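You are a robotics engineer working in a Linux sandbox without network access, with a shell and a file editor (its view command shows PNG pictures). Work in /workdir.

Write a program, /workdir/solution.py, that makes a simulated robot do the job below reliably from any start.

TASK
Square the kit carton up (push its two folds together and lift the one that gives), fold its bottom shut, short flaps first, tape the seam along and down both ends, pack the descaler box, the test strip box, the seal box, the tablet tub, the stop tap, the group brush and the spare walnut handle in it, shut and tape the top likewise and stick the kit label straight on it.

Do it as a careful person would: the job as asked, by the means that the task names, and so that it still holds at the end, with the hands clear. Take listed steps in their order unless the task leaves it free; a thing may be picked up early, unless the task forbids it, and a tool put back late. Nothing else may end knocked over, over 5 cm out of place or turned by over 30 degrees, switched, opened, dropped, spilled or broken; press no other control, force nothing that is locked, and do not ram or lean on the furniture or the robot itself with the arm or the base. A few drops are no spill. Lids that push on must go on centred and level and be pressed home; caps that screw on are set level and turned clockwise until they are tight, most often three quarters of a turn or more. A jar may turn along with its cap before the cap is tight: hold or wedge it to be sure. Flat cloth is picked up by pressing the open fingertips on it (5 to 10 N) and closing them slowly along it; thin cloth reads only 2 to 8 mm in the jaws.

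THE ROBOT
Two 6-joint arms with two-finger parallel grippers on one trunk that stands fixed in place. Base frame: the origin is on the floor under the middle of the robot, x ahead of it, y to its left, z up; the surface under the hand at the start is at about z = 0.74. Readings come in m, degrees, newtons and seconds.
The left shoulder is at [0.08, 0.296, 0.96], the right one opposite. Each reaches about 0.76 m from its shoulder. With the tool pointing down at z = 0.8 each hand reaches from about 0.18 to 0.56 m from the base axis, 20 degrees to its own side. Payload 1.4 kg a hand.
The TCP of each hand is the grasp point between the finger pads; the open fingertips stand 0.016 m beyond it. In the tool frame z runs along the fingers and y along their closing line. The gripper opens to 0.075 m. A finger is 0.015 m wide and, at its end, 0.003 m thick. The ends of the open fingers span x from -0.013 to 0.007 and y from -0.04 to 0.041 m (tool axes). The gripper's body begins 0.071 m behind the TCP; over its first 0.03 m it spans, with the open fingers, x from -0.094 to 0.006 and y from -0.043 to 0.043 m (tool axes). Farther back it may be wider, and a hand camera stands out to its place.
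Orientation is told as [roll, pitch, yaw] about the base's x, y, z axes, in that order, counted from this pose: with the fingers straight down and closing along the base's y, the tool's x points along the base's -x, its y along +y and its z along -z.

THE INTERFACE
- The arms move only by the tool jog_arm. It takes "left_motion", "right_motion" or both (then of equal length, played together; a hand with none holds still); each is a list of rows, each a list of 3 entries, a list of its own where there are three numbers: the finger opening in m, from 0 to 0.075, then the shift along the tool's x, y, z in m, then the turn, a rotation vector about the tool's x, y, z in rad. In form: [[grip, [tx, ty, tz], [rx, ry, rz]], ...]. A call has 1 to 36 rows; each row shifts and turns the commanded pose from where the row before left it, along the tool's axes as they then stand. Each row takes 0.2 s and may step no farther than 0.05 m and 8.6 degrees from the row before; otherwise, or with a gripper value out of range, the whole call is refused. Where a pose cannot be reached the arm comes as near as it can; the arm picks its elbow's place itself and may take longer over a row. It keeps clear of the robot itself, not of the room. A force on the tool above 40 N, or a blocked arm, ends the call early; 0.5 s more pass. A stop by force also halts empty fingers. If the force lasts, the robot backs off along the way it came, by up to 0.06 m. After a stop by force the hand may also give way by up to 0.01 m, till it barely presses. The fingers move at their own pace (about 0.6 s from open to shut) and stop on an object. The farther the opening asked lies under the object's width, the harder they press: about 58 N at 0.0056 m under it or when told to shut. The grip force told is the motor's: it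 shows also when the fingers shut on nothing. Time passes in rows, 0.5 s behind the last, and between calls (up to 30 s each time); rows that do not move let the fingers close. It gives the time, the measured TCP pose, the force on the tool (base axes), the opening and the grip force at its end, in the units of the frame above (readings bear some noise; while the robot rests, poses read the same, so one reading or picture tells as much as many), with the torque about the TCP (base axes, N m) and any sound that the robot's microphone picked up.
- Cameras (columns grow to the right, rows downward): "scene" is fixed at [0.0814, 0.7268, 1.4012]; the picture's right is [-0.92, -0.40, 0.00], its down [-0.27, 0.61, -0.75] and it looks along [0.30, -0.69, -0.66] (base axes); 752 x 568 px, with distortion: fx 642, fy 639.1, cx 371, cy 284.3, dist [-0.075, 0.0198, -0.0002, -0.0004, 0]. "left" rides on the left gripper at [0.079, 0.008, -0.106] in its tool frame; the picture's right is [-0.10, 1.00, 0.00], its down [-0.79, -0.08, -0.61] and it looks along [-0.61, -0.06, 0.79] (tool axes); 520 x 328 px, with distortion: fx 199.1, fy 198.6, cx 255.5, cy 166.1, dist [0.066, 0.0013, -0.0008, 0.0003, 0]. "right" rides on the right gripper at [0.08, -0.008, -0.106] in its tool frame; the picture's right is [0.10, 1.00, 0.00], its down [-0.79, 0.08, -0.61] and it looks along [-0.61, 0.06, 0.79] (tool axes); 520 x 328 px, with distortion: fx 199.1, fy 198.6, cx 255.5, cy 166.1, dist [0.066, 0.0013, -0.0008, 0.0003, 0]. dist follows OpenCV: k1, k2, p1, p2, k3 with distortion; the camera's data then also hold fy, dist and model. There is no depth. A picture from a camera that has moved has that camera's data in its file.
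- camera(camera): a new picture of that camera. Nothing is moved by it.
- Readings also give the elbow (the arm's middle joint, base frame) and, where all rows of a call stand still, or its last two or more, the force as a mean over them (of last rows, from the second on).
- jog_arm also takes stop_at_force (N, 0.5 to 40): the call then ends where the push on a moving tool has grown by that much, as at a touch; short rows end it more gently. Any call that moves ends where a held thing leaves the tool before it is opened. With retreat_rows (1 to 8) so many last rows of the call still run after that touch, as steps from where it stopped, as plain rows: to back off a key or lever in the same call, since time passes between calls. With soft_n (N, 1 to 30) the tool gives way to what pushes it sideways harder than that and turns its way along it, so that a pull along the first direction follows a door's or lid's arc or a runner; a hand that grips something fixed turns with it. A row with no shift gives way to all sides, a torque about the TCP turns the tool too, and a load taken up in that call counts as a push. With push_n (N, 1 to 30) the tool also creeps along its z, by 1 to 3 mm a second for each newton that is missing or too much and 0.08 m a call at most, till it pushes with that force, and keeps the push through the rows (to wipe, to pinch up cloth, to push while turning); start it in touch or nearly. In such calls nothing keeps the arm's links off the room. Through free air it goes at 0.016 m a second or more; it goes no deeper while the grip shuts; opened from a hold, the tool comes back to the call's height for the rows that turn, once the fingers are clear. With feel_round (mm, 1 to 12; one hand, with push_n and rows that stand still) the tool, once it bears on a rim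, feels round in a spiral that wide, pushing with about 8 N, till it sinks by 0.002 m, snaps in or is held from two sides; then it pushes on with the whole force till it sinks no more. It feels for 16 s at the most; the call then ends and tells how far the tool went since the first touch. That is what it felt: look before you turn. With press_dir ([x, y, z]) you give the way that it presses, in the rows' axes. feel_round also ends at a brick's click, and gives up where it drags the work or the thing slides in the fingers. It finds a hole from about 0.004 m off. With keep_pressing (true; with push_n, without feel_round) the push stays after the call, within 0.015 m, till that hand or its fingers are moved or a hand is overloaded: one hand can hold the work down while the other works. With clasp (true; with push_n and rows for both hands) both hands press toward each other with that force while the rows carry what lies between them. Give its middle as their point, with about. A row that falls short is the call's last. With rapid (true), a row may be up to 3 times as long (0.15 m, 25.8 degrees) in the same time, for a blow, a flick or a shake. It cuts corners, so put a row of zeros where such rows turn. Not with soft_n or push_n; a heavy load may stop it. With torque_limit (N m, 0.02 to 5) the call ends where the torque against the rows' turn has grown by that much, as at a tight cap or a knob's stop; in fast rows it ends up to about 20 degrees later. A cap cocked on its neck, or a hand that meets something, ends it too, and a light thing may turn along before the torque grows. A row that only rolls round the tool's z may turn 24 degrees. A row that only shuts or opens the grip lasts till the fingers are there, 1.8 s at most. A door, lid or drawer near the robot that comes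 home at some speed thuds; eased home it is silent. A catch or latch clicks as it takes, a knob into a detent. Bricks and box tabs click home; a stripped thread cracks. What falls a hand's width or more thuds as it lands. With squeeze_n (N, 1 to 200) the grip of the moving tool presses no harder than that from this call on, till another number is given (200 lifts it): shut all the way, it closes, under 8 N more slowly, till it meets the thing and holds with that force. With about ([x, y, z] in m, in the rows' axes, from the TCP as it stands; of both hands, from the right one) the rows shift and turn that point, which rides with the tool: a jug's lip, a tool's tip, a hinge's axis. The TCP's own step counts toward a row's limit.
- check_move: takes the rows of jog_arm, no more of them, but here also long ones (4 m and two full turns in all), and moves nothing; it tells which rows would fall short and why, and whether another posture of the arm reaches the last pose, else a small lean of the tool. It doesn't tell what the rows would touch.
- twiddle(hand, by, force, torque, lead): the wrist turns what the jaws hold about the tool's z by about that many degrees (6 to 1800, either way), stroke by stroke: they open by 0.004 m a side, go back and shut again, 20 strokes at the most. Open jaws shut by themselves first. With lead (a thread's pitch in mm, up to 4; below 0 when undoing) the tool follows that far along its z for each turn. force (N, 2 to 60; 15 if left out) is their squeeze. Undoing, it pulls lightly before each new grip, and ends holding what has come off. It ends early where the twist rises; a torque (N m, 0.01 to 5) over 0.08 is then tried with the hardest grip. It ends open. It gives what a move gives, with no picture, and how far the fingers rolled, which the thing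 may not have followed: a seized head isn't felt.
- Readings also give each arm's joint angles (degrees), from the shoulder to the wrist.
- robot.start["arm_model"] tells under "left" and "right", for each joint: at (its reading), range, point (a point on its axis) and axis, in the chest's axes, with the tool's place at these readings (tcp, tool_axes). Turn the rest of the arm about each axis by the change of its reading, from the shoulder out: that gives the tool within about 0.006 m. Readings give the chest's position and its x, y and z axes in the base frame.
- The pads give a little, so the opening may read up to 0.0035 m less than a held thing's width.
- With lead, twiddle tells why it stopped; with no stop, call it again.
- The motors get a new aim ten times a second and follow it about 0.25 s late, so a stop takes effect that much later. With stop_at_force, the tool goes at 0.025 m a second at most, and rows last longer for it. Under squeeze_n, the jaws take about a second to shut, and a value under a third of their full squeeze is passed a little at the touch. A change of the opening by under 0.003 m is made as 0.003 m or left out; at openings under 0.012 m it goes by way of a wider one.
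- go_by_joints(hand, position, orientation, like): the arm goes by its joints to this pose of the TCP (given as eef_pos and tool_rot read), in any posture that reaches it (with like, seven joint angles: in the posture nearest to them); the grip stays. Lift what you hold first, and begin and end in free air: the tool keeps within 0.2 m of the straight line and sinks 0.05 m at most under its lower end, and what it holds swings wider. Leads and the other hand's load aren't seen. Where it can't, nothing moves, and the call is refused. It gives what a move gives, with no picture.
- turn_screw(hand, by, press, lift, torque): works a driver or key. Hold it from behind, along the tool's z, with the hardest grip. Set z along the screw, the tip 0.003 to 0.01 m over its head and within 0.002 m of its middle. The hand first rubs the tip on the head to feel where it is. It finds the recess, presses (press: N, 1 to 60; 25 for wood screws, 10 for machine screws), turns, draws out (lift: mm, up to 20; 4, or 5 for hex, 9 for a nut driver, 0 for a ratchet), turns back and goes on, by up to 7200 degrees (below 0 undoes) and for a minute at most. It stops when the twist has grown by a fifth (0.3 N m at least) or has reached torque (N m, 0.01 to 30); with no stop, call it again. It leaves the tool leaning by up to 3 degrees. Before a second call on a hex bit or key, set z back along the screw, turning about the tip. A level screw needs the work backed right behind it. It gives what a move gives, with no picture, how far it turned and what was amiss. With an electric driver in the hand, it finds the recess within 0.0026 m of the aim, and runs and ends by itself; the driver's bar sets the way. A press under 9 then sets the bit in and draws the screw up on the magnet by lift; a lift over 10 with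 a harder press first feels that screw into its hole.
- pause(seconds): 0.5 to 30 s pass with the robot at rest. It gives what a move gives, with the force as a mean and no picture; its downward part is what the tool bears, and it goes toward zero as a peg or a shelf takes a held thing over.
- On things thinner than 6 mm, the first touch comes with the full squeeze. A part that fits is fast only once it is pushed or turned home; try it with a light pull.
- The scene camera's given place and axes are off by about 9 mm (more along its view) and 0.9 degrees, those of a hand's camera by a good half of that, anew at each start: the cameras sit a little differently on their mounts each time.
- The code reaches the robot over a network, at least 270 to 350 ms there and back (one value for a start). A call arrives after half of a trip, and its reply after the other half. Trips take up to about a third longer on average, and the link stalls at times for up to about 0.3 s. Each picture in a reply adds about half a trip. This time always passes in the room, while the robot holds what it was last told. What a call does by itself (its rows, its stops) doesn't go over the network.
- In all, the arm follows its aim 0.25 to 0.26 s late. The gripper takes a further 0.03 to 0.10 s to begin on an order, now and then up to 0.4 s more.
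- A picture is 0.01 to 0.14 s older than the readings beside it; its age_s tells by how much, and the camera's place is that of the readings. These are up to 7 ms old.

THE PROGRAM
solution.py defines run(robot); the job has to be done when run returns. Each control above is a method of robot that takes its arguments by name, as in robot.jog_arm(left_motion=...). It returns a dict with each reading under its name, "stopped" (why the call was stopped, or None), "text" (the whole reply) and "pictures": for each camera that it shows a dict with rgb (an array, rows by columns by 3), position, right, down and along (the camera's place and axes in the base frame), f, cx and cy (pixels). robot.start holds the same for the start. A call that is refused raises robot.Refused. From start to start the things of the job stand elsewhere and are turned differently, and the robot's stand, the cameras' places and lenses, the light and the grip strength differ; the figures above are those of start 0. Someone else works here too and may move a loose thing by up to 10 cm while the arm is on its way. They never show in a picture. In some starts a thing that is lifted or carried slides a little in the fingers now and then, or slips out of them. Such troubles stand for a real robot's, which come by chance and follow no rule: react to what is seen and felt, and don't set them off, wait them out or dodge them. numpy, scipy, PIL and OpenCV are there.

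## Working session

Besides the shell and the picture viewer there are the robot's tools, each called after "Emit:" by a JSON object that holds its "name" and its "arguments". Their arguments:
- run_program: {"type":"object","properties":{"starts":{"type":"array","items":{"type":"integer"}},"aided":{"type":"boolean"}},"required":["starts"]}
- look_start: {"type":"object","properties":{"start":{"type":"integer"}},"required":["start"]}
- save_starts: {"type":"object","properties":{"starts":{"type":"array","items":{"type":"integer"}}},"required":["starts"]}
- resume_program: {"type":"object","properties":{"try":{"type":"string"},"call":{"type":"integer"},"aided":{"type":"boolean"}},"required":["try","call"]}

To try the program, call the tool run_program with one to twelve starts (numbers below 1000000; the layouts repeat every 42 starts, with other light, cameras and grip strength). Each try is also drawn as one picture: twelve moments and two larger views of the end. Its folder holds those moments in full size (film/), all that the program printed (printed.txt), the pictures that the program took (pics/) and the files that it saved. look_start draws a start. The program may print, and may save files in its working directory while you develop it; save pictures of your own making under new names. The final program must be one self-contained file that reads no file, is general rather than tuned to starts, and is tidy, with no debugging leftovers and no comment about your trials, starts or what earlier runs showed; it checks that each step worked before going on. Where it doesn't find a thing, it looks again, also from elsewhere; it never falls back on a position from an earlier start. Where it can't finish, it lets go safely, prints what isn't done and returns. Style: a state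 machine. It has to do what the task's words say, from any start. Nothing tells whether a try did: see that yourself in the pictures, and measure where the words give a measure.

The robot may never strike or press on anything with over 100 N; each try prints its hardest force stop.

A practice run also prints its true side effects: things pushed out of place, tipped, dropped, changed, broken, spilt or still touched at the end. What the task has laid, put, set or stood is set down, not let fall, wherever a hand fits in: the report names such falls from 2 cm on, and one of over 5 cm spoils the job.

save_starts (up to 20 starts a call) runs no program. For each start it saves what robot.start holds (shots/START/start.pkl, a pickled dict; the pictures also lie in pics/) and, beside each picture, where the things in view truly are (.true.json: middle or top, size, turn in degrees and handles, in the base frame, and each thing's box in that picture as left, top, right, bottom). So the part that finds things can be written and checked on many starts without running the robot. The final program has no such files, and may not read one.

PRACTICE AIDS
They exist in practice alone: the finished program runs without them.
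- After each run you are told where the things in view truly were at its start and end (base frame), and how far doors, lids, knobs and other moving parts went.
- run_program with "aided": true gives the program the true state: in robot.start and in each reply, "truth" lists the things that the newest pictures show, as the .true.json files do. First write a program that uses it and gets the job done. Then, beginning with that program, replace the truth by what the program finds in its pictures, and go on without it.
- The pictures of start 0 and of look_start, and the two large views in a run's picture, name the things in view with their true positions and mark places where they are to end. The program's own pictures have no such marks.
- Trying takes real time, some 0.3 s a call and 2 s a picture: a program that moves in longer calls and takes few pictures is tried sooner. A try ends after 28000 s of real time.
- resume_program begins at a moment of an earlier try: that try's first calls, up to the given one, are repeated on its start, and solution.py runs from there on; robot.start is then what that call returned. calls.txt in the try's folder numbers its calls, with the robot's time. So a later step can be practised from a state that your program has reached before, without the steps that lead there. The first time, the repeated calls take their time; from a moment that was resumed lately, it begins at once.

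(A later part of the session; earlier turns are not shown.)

View /workdir/tmp/o.png

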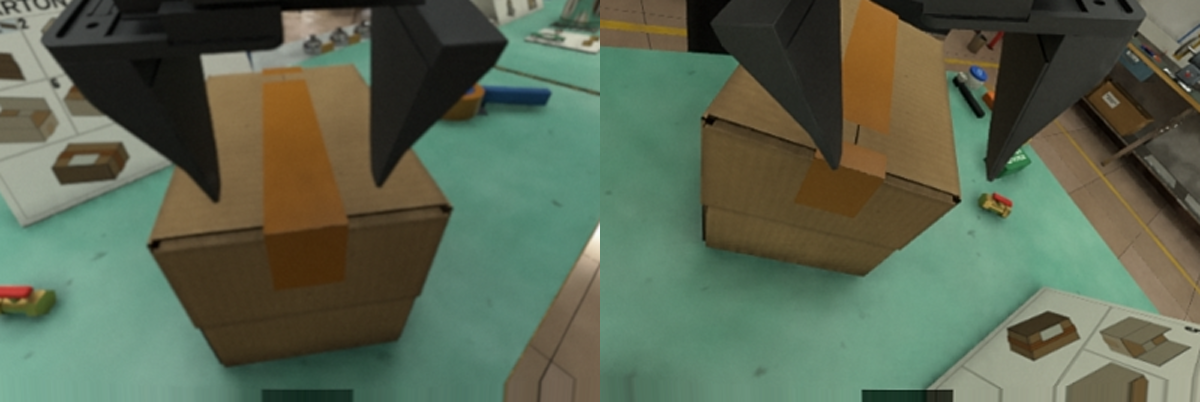

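```bash
cd /workdir && wc -l src/*.py && cat src/ORDER
```

```text
   158 src/camera.py
   180 src/carry.py
   240 src/core.py
   132 src/dev.py
     6 src/devtail.py
   306 src/fold.py
   126 src/job.py
   196 src/motion.py
    98 src/plan.py
   150 src/survey.py
   124 src/tape.py
   336 src/things.py
  2052 total
core.py
plan.py
motion.py
camera.py
things.py
survey.py
carry.py
fold.py
tape.py
job.py
```

```bash
cd /workdir && cat src/core.py src/motion.py
```

```text
import re
from dataclasses import dataclass, replace
from itertools import product

import cv2
import numpy as np
from scipy import sparse
from scipy.optimize import least_squares
from scipy.spatial.transform import Rotation as Rot

# ---------------------------------------------------------------- geometry

X, Y, Z = np.eye(3)
DOWN = np.diag([-1.0, 1.0, -1.0])
HANDS = ("left", "right")
SIDE = {"left": 1.0, "right": -1.0}
OTHER = {"left": "right", "right": "left"}
TABLE = 0.74
FINGERTIP = 0.016
OPEN = 0.075


class Trouble(Exception):
    """A step did not work."""


def vec(*a):
    return np.array(a, float)


def norm(v, **options):
    return np.linalg.norm(v, axis=-1, **options)


def unit(v):
    return np.asarray(v, float) / norm(v, keepdims=True)


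def sin(degrees):
    return np.sin(np.radians(degrees))


def cos(degrees):
    return np.cos(np.radians(degrees))


def turn(axis, degrees):
    return Rot.from_rotvec(unit(axis) * np.radians(degrees)).as_matrix()


def rotvec(R):
    return Rot.from_matrix(R).as_rotvec()


def angle_between(Ra, Rb):
    return np.degrees(norm(rotvec(Ra.T @ Rb)))


def wrap(degrees, period=360.0):
    return (degrees + period / 2) % period - period / 2


def heading(degrees):
    return vec(cos(degrees), sin(degrees), 0)


def bearing(v):
    return np.degrees(np.arctan2(v[1], v[0]))


def on_table(p, height=0.0):
    return vec(p[0], p[1], TABLE + height)


def tool_axes(z, x):
    """Tool frame with the fingers along z and its x as near to the given x as can be."""
    z = unit(z)
    x = unit(x - np.dot(x, z) * z)
    return np.column_stack([x, np.cross(z, x), z])


@dataclass(frozen=True, eq=False)
class Pose:
    """A place and axes for the TCP, with the finger opening (None: as it is) and the wrench that the
    hand is to exert there (force, and torque about the TCP)."""
    p: np.ndarray
    R: np.ndarray
    grip: float = None
    wrench: np.ndarray = 0.0

    def __add__(self, shift):
        return replace(self, p=self.p + shift)

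    def __sub__(self, shift):
        return self + -shift

    def ahead(self, distance):
        return self + distance * self.R[:, 2]

    def opened(self, gap):
        return replace(self, grip=gap)

    def pushing(self, force, at=None):
        at = self.tip if at is None else at
        return replace(self, wrench=self.wrench + np.r_[force, np.cross(at - self.p, force)])

    def slack(self):
        return Pose(self.p, self.R)

    @property
    def tip(self):
        return self.p + FINGERTIP * self.R[:, 2]


def tip_at(tip, R):
    return Pose(tip - FINGERTIP * R[:, 2], R)


def line(a, b, step=0.03, turn_step=7.0, count=None):
    """Poses from a (left out) to b on a straight line."""
    rv = rotvec(a.R.T @ b.R)
    n = count or int(np.ceil(max(norm(b.p - a.p) / step, np.degrees(norm(rv)) / turn_step, 1)))
    return [Pose(a.p + k * (b.p - a.p), a.R @ Rot.from_rotvec(k * rv).as_matrix(), b.grip,
                 a.wrench + k * (b.wrench - a.wrench)) for k in np.arange(1, n + 1) / n]


# ---------------------------------------------------------------- arm kinematics

UPPER, FORE, FORE_BEND, LINK = 0.264, np.hypot(0.245, 0.06), np.arctan2(0.06, 0.245), 0.0743
WRIST_TO_TCP = vec(0.044, 0, 0.166)
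LOW, HIGH = vec(-148, -88, 24, -88, 2, -118), vec(173, 118, 175, 88, 178, 118)
STIFFNESS = np.radians(vec(80, 80, 80, 10, 10, 10))     # of the motors, N m per degree
GIVE = vec(0, 0.055, 0.02, 0.35, 1.05, 0.8)             # behind the motors, degrees per N m
FRICTION = vec(0.11, 0.31, 0.25, 0.35, 0.25, 0.2)       # degrees that a joint stays behind


class Arm:
    """Kinematics of an arm as drawn. Joint angles are in degrees, one set or rows of them."""

    def __init__(self, hand):
        self.side = SIDE[hand]
        self.base = vec(0.06, 0.3 * self.side, 0.96)

    def chain(self, q):
        """The TCP's place and axes, and a point on each joint's axis with that axis."""
        s = self.side
        a = np.radians(q).T[..., None]
        out = np.cos(a[0]) * X - s * np.sin(a[0]) * Y
        normal = s * np.sin(a[0]) * X + np.cos(a[0]) * Y
        way = lambda t: np.sin(t) * out + np.cos(t) * Z
        shoulder = self.base + 0.02 * out
        elbow = shoulder + UPPER * way(a[1])
        knuckle = elbow + FORE * way(a[1] + a[2] - FORE_BEND)
        pitch = a[1] + a[2] + a[3]
        link, x0 = way(pitch), way(pitch + np.pi / 2)
        wrist = knuckle + LINK * link
        swing = s * (a[4] - np.pi / 2)
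        z = np.cos(swing) * link + np.sin(swing) * normal
        y0 = np.cos(swing) * normal - np.sin(swing) * link
        x = np.cos(a[5]) * x0 - s * np.sin(a[5]) * y0
        y = np.cos(a[5]) * y0 + s * np.sin(a[5]) * x0
        R = np.stack([x, y, z], -1)
        points = np.stack([self.base + 0 * out, shoulder, elbow, knuckle, wrist, wrist], -2)
        axes = np.stack([0 * out - s * Z, normal, normal, normal, -s * x0, -s * z], -2)
        return wrist + R @ WRIST_TO_TCP, R, points, axes

    def forward(self, q):
        return Pose(*self.chain(q)[:2])

    def inverse(self, pose):
        """Joint angles for a pose, limits not heeded; None beyond the arm's length."""
        s, R = self.side, pose.R
        w = pose.p - R @ WRIST_TO_TCP - self.base
        out = heading(bearing(w))
        z = R[:, 2]
        swing = np.arcsin(np.clip(z[1] * out[0] - z[0] * out[1], -1, 1))
        pitch = np.arctan2(z @ out, z[2]) % (2 * np.pi)
        r = w @ out - 0.02 - LINK * np.sin(pitch)
        h = w[2] - LINK * np.cos(pitch)
        c = (r * r + h * h - UPPER ** 2 - FORE ** 2) / (2 * UPPER * FORE)
        if abs(c) > 1:
            return None
        bend = np.arccos(c)
        lift = np.arctan2(r, h) - np.arctan2(FORE * np.sin(bend), UPPER + FORE * np.cos(bend))
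        elbow = bend + FORE_BEND
        x0 = np.cos(pitch) * out - np.sin(pitch) * Z
        roll = np.arctan2(s * (R[:, 1] @ x0), R[:, 0] @ x0)
        return vec(-s * bearing(w), np.degrees(lift), np.degrees(elbow), wrap(np.degrees(pitch - lift - elbow)),
                   90 + s * np.degrees(swing), np.degrees(roll))

    def jacobian(self, q):
        """Shift of the TCP and turn of the tool per radian, a row for each joint."""
        p, _, points, axes = self.chain(q)
        return np.hstack([np.cross(axes, p - points), axes])

    def weight(self, q):
        """The torque of the arm's own weight on each joint."""
        p, R, points, axes = Arm.chain(self, q)
        middles = np.stack([points[..., 1:3, :].mean(-2), points[..., 2:4, :].mean(-2), points[..., 3, :],
                            points[..., 4, :], p + R @ vec(-0.035, 0, -0.11)], -2)
        borne = np.triu(np.ones((6, 6)))[:, 1:] * vec(11.8, 8.3, 4.4, 3.4, 8.8)
        levers = borne @ middles - borne.sum(1)[:, None] * points
        return axes[..., 1] * levers[..., 0] - axes[..., 0] * levers[..., 1]


class TrueArm(Arm):
    """The arm as it really moves for given motor angles: its joints are offset and sag, its foot is shifted."""

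    def __init__(self, hand, offset=0.0, shift=0.0):
        super().__init__(hand)
        self.base = self.base + shift
        self.offset = offset

    def chain(self, q):
        return super().chain(q + self.offset + GIVE * self.weight(q))

    def inverse(self, pose):
        q = super().inverse(pose)
        return None if q is None else q - self.offset - GIVE * self.weight(q - self.offset)

    def reach(self, pose):
        """Degrees left to the nearest joint limit or to the stretched arm; below 0 when out of reach."""
        q = self.inverse(pose)
        return -50.0 if q is None else min((q - LOW).min(), (HIGH - q).min())

    def solve(self, pose):
        """Motor angles for the pose or for the nearest one allowed; the place counts more than the turn."""
        q, inward = self.inverse(pose), pose
        if q is not None and (q > LOW + 1).all() and (q < HIGH - 1).all():
            return q
        while q is None:
            inward = inward + 0.02 * unit(self.base - inward.p + pose.R @ WRIST_TO_TCP)
            q = self.inverse(inward)

        def miss(q):
            got = self.forward(q)
            return np.r_[(got.p - pose.p) * 10, rotvec(got.R @ pose.R.T)]
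        return least_squares(miss, np.clip(q, LOW + 1.01, HIGH - 1.01), bounds=(LOW + 1, HIGH - 1), xtol=1e-5).x


# ---------------------------------------------------------------- moving the arms

class Hand:
    """What is known of one hand: where it is meant to be and what it was last told."""

    def __init__(self, name, start):
        self.name = name
        self.drawn, self.arm = Arm(name), TrueArm(name)
        self.holds, self.held, self.load = None, NO_BALLS, (0.0, np.zeros(3))
        self.grip = min(OPEN, float(start[name + "_finger_gap"]))
        self.read(start)
        self.restart()

    def read(self, reply):
        rot = Rot.from_euler("xyz", reply[self.name + "_tool_rot"], degrees=True).as_matrix() @ DOWN
        self.reading = Pose(vec(*reply[self.name + "_eef_pos"]), rot)
        self.q = self.drawn.inverse(self.reading)
        if self.q is None:
            self.q = np.delete(vec(*reply[self.name + "_joint angles"]), 2)
        self.gap = reply[self.name + "_finger_gap"]

    def restart(self):
        """Takes up from where the hand has come to rest."""
        self.command, self.wanted = self.reading, self.q
        self.bias, self.drift, self.torque = np.zeros((3, 6))
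        self.aim = self.pose

    @property
    def pose(self):
        return self.arm.forward(self.q - GIVE * self.torque)

    def ask(self, pose):
        """The command that makes the soft joints come to rest at this pose, with its wrench and their friction."""
        q = self.arm.solve(pose)
        weight, middle = self.load
        self.torque = self.arm.jacobian(q) @ pose.pushing(weight * Z, pose.p + pose.R @ middle).wrench
        q = q + GIVE * self.torque
        self.drift = np.clip(self.drift + (q - self.wanted) / 0.3, -1, 1)
        self.aim, self.wanted = replace(pose, grip=None), q
        q = q + self.torque / STIFFNESS + FRICTION * self.drift + self.bias
        return self.drawn.forward(np.clip(q, LOW + 0.5, HIGH - 0.5)).opened(pose.grip)

    def rows(self, commands):
        rows = []
        for to in commands:
            p, R = self.command.p, self.command.R
            self.grip = self.grip if to.grip is None else float(to.grip)
            rows.append([self.grip, (R.T @ (to.p - p)).tolist(), rotvec(R.T @ to.R).tolist()])
            self.command = to
        return rows

    def correct(self, gain, most):
        """Asks the joints for more where they have fallen behind, up to a force of about `most`."""
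        bias = self.bias + gain * (self.wanted - self.q)
        levers = norm(self.arm.jacobian(self.q)[:, :3]) + 0.03
        self.bias = bias / max(1.0, (np.abs(bias) * STIFFNESS / levers).max() / most)

    def balls(self, q=None):
        return arm_balls(self.arm, self.q if q is None else q, hand_balls(max(self.grip, self.gap), self.held))


class Rig:
    """The two arms, moved along paths of true poses."""

    def __init__(self, robot):
        self.robot = robot
        self.reply = robot.start
        self.hands = {name: Hand(name, robot.start) for name in HANDS}
        self.left, self.right = self.hands.values()
        self.heard = ""

    def obstacles(self, without=()):
        return []

    def take(self, reply):
        self.reply = reply
        self.heard += " " + str(reply.get("heard") or "")
        for hand in self.hands.values():
            hand.read(reply)
        return reply

    def other(self, hand):
        return self.hands[OTHER[hand.name]]

    def send(self, commands, carrying, options):
        """Sends the commands of one or both hands in as many rows and calls as they take.
        Unless something is carried, a thing that leaves the fingers does not end the move."""
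        while len(next(iter(commands.values()))):
            steps = {hand: [] for hand in commands}
            for together in zip(*commands.values()):
                legs = [(steps[hand][-1] if steps[hand] else hand.command, to) for hand, to in zip(commands, together)]
                count = max(len(line(*leg, 0.049, 8.5)) for leg in legs)
                for hand, leg in zip(commands, legs):
                    steps[hand] += line(*leg, count=count)
            motion = {hand.name + "_motion": hand.rows(steps[hand][:36]) for hand in commands}
            reply = self.take(self.robot.jog_arm(**motion, **options))
            stopped, done = reply["stopped"], 36
            if stopped and (carrying or "left the tool" not in stopped):
                for hand in commands:
                    hand.restart()
                raise Trouble(f"the move was stopped: {stopped}")
            if stopped:
                done = int(re.search(r"row (\d+)", stopped).group(1))
            for hand in commands:
                if stopped or f"{hand.name} hand out of reach" in reply["text"]:
                    hand.command = hand.reading
            commands = {hand: steps[hand][done:] for hand in commands}

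    def play(self, paths, carrying=False, **options):
        """Runs a path for one or both hands; the shorter one waits at its end."""
        n = max(map(len, paths.values()))
        self.send({hand: [hand.ask(pose) for pose in list(path) + [path[-1]] * (n - len(path))]
                   for hand, path in paths.items()}, carrying, options)

    def move(self, hand, *poses, step=0.03, turn_step=7.0, **options):
        """Straight lines through these poses."""
        corners = (hand.aim,) + poses
        self.play({hand: sum((line(a, b, step, turn_step) for a, b in zip(corners, poses)), [])}, **options)

    def both(self, poses, count=None, **options):
        """A straight line for each hand, at the same time."""
        count = count or max(len(line(hand.aim, pose)) for hand, pose in poses.items())
        self.play({hand: line(hand.aim, pose, count=count) for hand, pose in poses.items()}, **options)

    def track(self, paths, chunk=2, most=12.0, **options):
        """Follows the paths in short calls, and after each makes up for what has held the hands back."""
        for k in range(0, max(map(len, paths.values())), chunk):
            self.play({hand: path[k:k + chunk] or path[-1:] for hand, path in paths.items()}, **options)
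            for hand in paths:
                hand.correct(0.7, most)

    def settle(self, *hands, within=0.0015, **options):
        """Brings hands that hang free closer to their aim."""
        for _ in range(3):
            off = [hand for hand in hands if norm(hand.pose.p - hand.aim.p) > within and hand.arm.reach(hand.aim) > 1]
            if not off:
                return
            for hand in off:
                hand.correct(0.8, 4.0)
            self.play({hand: [hand.aim] for hand in off}, **options)

    def set_grip(self, hand, gap, **options):
        self.play({hand: [hand.aim.opened(gap)]}, **options)

    def room(self, hand, q, without=()):
        """The free room round an arm at these joint angles."""
        return clearance(*hand.balls(q), STAND + self.obstacles(without), self.other(hand).balls())

    def ease(self, paths, without=(), gap=0.0, floor=-1.0, touch=0.0):
        """The least margin that these poses of one or both hands leave, to obstacles and, at 2.5 mm a degree,
        to the joints' limits. Once it is under `floor`, it isn't worked out further. Obstacles count as `touch` smaller."""
        least, angles = 0.04, {}
        for hand, poses in paths.items():
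            least = min([least] + [hand.arm.reach(pose) / 400 for pose in poses])
            if least < max(floor, -0.1):
                return least
            angles[hand] = np.array([hand.arm.inverse(pose) for pose in poses])
        obstacles, balls = [(middle, axes, half - touch) for middle, axes, half in self.obstacles(without)], None
        for hand, q in angles.items():
            own = arm_balls(hand.arm, q, hand_balls(gap, hand.held))
            least, balls = min(least, clearance(*own, STAND + obstacles, balls, low=True, sunk=touch).min()), own
        return least

    def easiest(self, choices, paths_of, cost=lambda choice: 0.0, **options):
        """The choice whose poses leave the most margin, less its cost; and that margin."""
        best, worth, margin = None, -1.0, -1.0
        for choice in sorted(choices, key=cost):
            if 0.04 - cost(choice) <= worth:
                break
            ease = self.ease(paths_of(choice), floor=worth + cost(choice), **options)
            if ease - cost(choice) > worth:
                best, worth, margin = choice, ease - cost(choice), ease
        return best, margin

    def swing(self, hand, pose, without=(), **options):
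        """Takes a hand to this pose through free air."""
        qa, qb = hand.arm.solve(hand.aim), hand.arm.solve(pose)
        corners = find_way(qa, qb, lambda q: self.room(hand, q, without))
        if corners is None:
            raise Trouble(f"no free way for the {hand.name} arm")
        path = []
        for a, b in zip(corners, corners[1:]):
            for n in range(1, 200):
                p, R = hand.arm.chain(np.linspace(a, b, n + 1))[:2]
                turns = np.degrees(norm(rotvec(R[1:] @ R[:-1].transpose(0, 2, 1))))
                if norm(np.diff(p, axis=0)).max() < 0.04 and turns.max() < 8:
                    break
            path += [Pose(*at) for at in zip(p[1:], R[1:])]
            path.append(path[-1])
        hand.bias = np.zeros(6)
        self.play({hand: path[:-2] + [pose]}, **options)

    def pause(self, seconds):
        self.take(self.robot.pause(seconds=seconds))
```

```bash
cd /workdir && cat src/tape.py src/job.py
```

```text
# ---------------------------------------------------------------- taping

ROLLER, ROLLER_RADIUS = vec(0.235, -0.033, 0.029), 0.0115
SEAM_END = LENGTH / 2 + BOARD / 2
TAIL = 0.055


def gun_grasp(gun):
    return replace(grasp_of(gun, 0, 6), gap=0.06)


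def seam_axes(carton):
    """The way that the tape is drawn, the side that the right hand is on, and up."""
    return np.array([-carton.along, -carton.across, Z])


def gun_pose(carton, grasp, place, pitch, force=np.zeros(3)):
    """The right hand with the gun's roller at a place in the seam's axes, the handle raised by `pitch`."""
    way, side, _ = axes = seam_axes(carton)
    nose = -cos(pitch) * way - sin(pitch) * Z
    G, roller = np.column_stack([nose, np.cross(side, nose), side]), carton.top + place @ axes
    return Pose(roller + G @ (grasp.pose.p - ROLLER), G @ grasp.pose.R).pushing(force @ axes, roller)


def seam_hold(carton, height=0.0, down=0.0, along=0.0):
    """The left hand's open fingers, one on each long flap."""
    pose = tip_at(carton.top + 0.005 * carton.along + height * Z, flap_axes(carton.across, carton.along, 0, 28))
    return pose.pushing(along * carton.along - down * Z)


def side_hold(carton, height=0.0, down=0.0, along=0.0):
    """The left hand's fingers on the far long flap, beside the gun's way."""
    u, w = carton.along, carton.across
    pose = tip_at(carton.top - 0.02 * u + 0.06 * w + height * Z, tool_axes(-Z - 0.58 * w + 0.25 * u, -w))
    return pose.pushing(along * u - down * Z)


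class Stroke:
    """Leads the gun's roller over the carton. The wrist is soft, so each step makes up for what the last fell short."""

    def __init__(self, rig):
        self.rig, self.carton, self.grasp = rig, rig.carton, rig.right.holds[1]
        self.lead = np.zeros(3)

    def place(self):
        pose = self.rig.right.pose
        roller = pose.p + pose.R @ self.grasp.pose.R.T @ (ROLLER - self.grasp.pose.p)
        return seam_axes(self.carton) @ (roller - self.carton.top)

    def to(self, along, up, pitch, push=0.0, down=0.0, pressing=None):
        """One step, with a force along the seam and one downward. On the axis `pressing` the carton sets the place."""
        wanted = vec(along, 0, up)
        pose = gun_pose(self.carton, self.grasp, wanted + self.lead, pitch, vec(push, 0, -down))
        self.rig.move(self.rig.right, pose, step=0.012, turn_step=5, carrying=True)
        miss = wanted - self.place()
        if pressing is not None:
            miss[pressing] = -0.8 * self.lead[pressing]
        self.lead = np.clip(self.lead + 0.6 * miss, -0.04, 0.04)
        return self.place()


class Taper(Folder):
    """The robot with the tape gun."""

    def taping_spot(self, spots):
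        """The spot that the carton can be slid to by a flap and where a stroke is easiest."""
        wall, grasp = SEAM_END + ROLLER_RADIUS, gun_grasp(self.gun)
        places = ((-wall - 0.03, -TAIL, 106), (-wall, 0.012, 104), (wall - 0.02, 0.012, 42), (wall, -TAIL, 40), (wall + 0.02, -TAIL, 62))

        def paths(carton):
            return {self.left: [seam_hold(carton, 0.08), seam_hold(carton), *[side_hold(carton)] * 3, long_pinch(carton, 1, 29, -0.02)],
                    self.right: [gun_pose(carton, grasp, vec(along, 0, up), pitch) for along, up, pitch in places] + [parked(self.right)]}
        held, self.right.held = self.right.held, balls_of(self.gun, grasp)
        spot, _ = self.easiest(spots, paths, lambda carton: carton.at[0] / 6 + abs(carton.yaw + 35) / 2000, without=["carton"])
        self.right.held = held
        return spot

    def draw_tape(self):
        """Holds the long flaps down and draws one strip up the right end, along the seam and down the left end."""
        carton, left, right, r = self.carton, self.left, self.right, ROLLER_RADIUS
        stroke, wall = Stroke(self), -SEAM_END - r
        self.swing(left, seam_hold(carton, 0.085).opened(0.06))
        self.swing(right, gun_pose(carton, stroke.grasp, vec(wall - 0.06, 0, -0.02), 102), carrying=True)
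        self.settle(left, within=0.003)
        self.move(left, seam_hold(carton, 0.045), seam_hold(carton, 0.02, 6), seam_hold(carton, 0, 14), step=0.008)
        for short in (0.025, 0.025, 0.005):
            stroke.to(wall - short, -TAIL, 106)
        stroke.to(wall, -TAIL, 106, 3, pressing=0)
        self.move(left, seam_hold(carton, 0, 16, 4))
        wall = stroke.to(wall, -TAIL, 106, 7, pressing=0)[0]
        for up in steps(-TAIL, -0.006, 0.01):
            stroke.to(wall, up, 106, 7, pressing=0)
        for ahead, up, push, down in ((0.001, 0.001, 6.5, 0), (0.004, 0.007, 5.5, 2), (0.01, 0.011, 4, 4),
                                      (0.018, r, 2, 6), (0.03, r, 2, 8), (0.04, r, 2, 10)):
            stroke.to(wall + ahead, up, 106 - 300 * ahead, push, down, 2 if ahead > 0.015 else 0)
        self.move(left, seam_hold(carton, 0, 16))
        self.move(left, left.pose + 0.01 * Z, left.pose + 0.04 * Z - 0.02 * carton.along, step=0.02)
        self.move(left, side_hold(carton, 0.03).opened(0.03), side_hold(carton), side_hold(carton, 0, 14), step=0.015)
        for along in steps(wall + 0.04, SEAM_END - 0.02, 0.018):
            top = stroke.to(along, r, np.interp(along, (wall + 0.04, 0.1), (92, 42)), 2, 7, 2)[2]
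        for along in steps(along, SEAM_END - 0.006, 0.005):
            stroke.to(along, top, 42, 2, 6, 2)
        self.move(left, side_hold(carton, 0, 16, -3))
        top = stroke.to(along, top, 42, 2, 1.5, 2)[2]
        for along in steps(along, SEAM_END + 0.03, 0.004):
            if stroke.to(along, top, 42, 2, 1.5, 2)[2] < top - 0.005:
                break
        wall = stroke.place()[0] + 0.002
        for push in (0, 0, -3, -7):
            wall = stroke.to(wall, top - r - 0.005, 40, push, 1, 0)[0]
        for up in steps(top - r - 0.005, top - r - TAIL, 0.008):
            stroke.to(wall, up, 40, -7, 2, 0)
        self.heard = ""
        for pitch in (48, 56, 63, 70):
            stroke.to(wall + max(0.0, 0.0314 * cos(112.5 - pitch) - r), up, pitch, -6, pressing=0)
            if "snap" in self.heard:
                break
        self.move(left, side_hold(carton, 0, 16))
        stroke.to(wall + 0.04, up, pitch)
        self.move(left, left.pose + 0.01 * Z, left.pose + 0.06 * Z + 0.05 * carton.across, step=0.02)
        self.move(right, gun_pose(carton, stroke.grasp, vec(wall + 0.03, 0, 0.06), 60), carrying=True)
        self.carton = replace(carton, folds=(90.0,) * 4)


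# ---------------------------------------------------------------- the job, state by state

class Job(Taper):
    """Each state does a step, checks it and names the next state."""

    def survey(self):
        pictures = self.calibrate()
        carton, agreement = flat_carton(pictures, self.on_the_table)
        if agreement < 0.8:
            raise Trouble("the carton was not found")
        self.seek(self.leaflet, self.label, self.gun, *self.items, pictures=pictures)
        self.carton, self.gun_home = carton, (self.gun.at, self.gun.yaw)
        self.plan_bench()
        return self.clear

    def plan_bench(self):
        """Chooses where to square the carton, and marks the parts of the table that the work needs."""
        def paths(flat):
            clasps = self.roll_plan(replace(flat, skew=90.0), 0.38)[0][:9:4]
            return {self.left: [pin_pose(flat, 0.005, 0), stop_pose(flat, 0.025)] + [clasp_pose(self.left, *at) for at in clasps],
                    self.right: [fork_pose(flat, skew, 0.01)[0] for skew in (2, 136)] + [clasp_pose(self.right, *at) for at in clasps]}
        places = [Carton(on_table(place), place[2]) for place in
                  product(np.arange(0.39, 0.47, 0.01), np.arange(-0.02, 0.15, 0.02), (-90, -96, -102))]
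        fixed = [self.label.block(), self.leaflet.block()]
        places = [flat for flat in places if self.on_the_table(pin_pose(flat, 0.02, 0).tip)
                  and min(distance_to(rim(flat.block()), obstacle).min() for obstacle in fixed) > 0.012]
        self.bench, _ = self.easiest(places, paths, lambda flat: abs(flat.at[1]) / 8 + abs(flat.at[0] - 0.42) / 8 - (flat.yaw + 90) / 2000,
                                     without=["carton", self.gun, *self.items])
        if self.bench is None:
            raise Trouble("no room to square the carton")
        grown = lambda zone: (zone[0], zone[1], zone[2] + vec(0.02, 0.02, 0.1))
        self.keep_out = [grown(self.carton.block()), grown(self.bench.block()), block(vec(0.39, 0), 0, (0.19, 0.82, 0.1)),
                         block(self.bench.at - 0.01 * X, 0, (0.14, 0.68, 0.1)), block(vec(0.41, 0), 0, (0.36, 0.4, 0.1))]

    def clear(self):
        self.stow_gun()
        self.put_aside(self.keep_out)
        return self.place_flat

    def stow_gun(self):
        """Lays the tape gun out of the way, turned so that it can be taken up ready for use."""
        gun = self.gun
        ready = lambda at, yaw: self.grasp_ease(self.right, gun, gun_grasp(gun), at, yaw) > 0.02
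        if ready(gun.at, gun.yaw) and min(distance_to(outline(gun, gun.at, gun.yaw), zone).min() for zone in self.keep_out) > -0.01:
            return
        places = sorted(self.free_places(gun, np.arange(0.24, 0.46, 0.02), np.arange(-0.68, -0.45, 0.02), range(20, 71, 10), self.keep_out),
                        key=lambda place: norm(place[0] - gun.at) + abs(place[1] - 40) / 300)
        if not self.carry(self.right, gun, places, lambda: self.plain_gun_grasps(gun.at, gun.yaw), ready):
            raise Trouble("no place for the tape gun")

    def plain_gun_grasps(self, at, yaw):
        grasps = [replace(grasp_of(self.gun, 180, lean), gap=0.06) for lean in (-15, -5, -25, 8, 13)]
        return [grasp for grasp in grasps if self.grasp_ease(self.right, self.gun, grasp, at, yaw) > 0.005]

    def place_flat(self):
        self.see_carton(free_skew=True)
        if self.carton.skew < 15 and (norm(self.carton.at - self.bench.at) > 0.015 or abs(self.carton.yaw - self.bench.yaw) > 5):
            self.slide(self.bench)
            return self.place_flat
        return self.loosen if self.carton.skew < 15 else self.square

    def loosen(self):
        if not self.break_open():
            return self.place_flat
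        self.see_carton(replace(self.carton, skew=10.0), free_skew=True)
        return self.square

    def square(self):
        self.push_square()
        self.see_carton(*(replace(self.carton, skew=skew) for skew in (92.0, 50.0, 8.0)), free_skew=True)
        return self.stand_up if self.carton.skew > 75 else self.place_flat

    def stand_up(self):
        self.roll()
        self.see_carton(free_skew=True)
        return self.fold_short_flaps

    def spots(self, azimuths):
        near = self.edges[0][0] + 0.105
        spots = [replace(self.carton.moved(x, y, azimuth - 180.0), skew=90.0)
                 for x, y, azimuth in product(np.arange(0.36, 0.48, 0.01), np.arange(-0.04, 0.05, 0.02), azimuths) if x > near]
        others = [thing.block() for thing in self.standing_about()]
        return [spot for spot in spots if min(distance_to(rim(block(spot.at, spot.yaw, (0.25, 0.18, 0))), other).min() for other in others) > 0.015]

    def fold_short_flaps(self):
        def paths(carton):
            return self.each(lambda hand: [short_pinch(hand, carton, 0.04)] + [short_push(hand, carton, fold) for fold in (0, 90, 150)])
        self.steer(self.easiest(self.spots(range(105, 131, 5)), paths, lambda carton: -carton.yaw / 1000 - 0.05, without=["carton"])[0])
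        self.see_carton(free_skew=True)
        self.fold_short()
        self.see_carton(replace(self.carton, folds=(0.0, 88.0, 0.0, 88.0)))
        return self.fold_long_flaps

    def fold_long_flaps(self):
        def pinches(carton):
            return {self.left: [long_pinch(carton, side, fold, depth) for side in (1, -1) for fold, depth in ((0, -0.03), (50, 0.03), (27, -0.035))]}

        spots = self.spots(range(120, 151, 5))
        self.bend_long(-1, 48, self.easiest(spots, pinches, lambda carton: norm(carton.at - self.carton.at) / 10, without=["carton"])[0])
        self.see_carton()
        self.bend_long(1, 52, self.taping_spot(spots))
        self.see_carton()
        self.press_long()
        self.see_carton(self.carton, replace(self.carton, folds=(10.0, 80.0, 10.0, 80.0)))
        return self.take_gun

    def take_gun(self):
        self.gun_rest = self.gun.at, self.gun.yaw
        return self.tape_seam if self.take_up(self.right, self.gun, gun_grasp(self.gun)) else self.take_gun

    def tape_seam(self):
        self.draw_tape()
        return self.lay_gun

    def lay_gun(self):
        self.park(self.left)
        self.set_down(self.right, *self.gun_rest)
        self.see_carton()
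        return None


def rim(obstacle):
    """Points round a block's foot."""
    middle, axes, half = obstacle
    line = np.linspace(-1, 1, 30)
    return middle + np.array([point for k in line for point in ((k, -1, 0), (k, 1, 0), (-1, k, 0), (1, k, 0))]) * half @ axes.T
```

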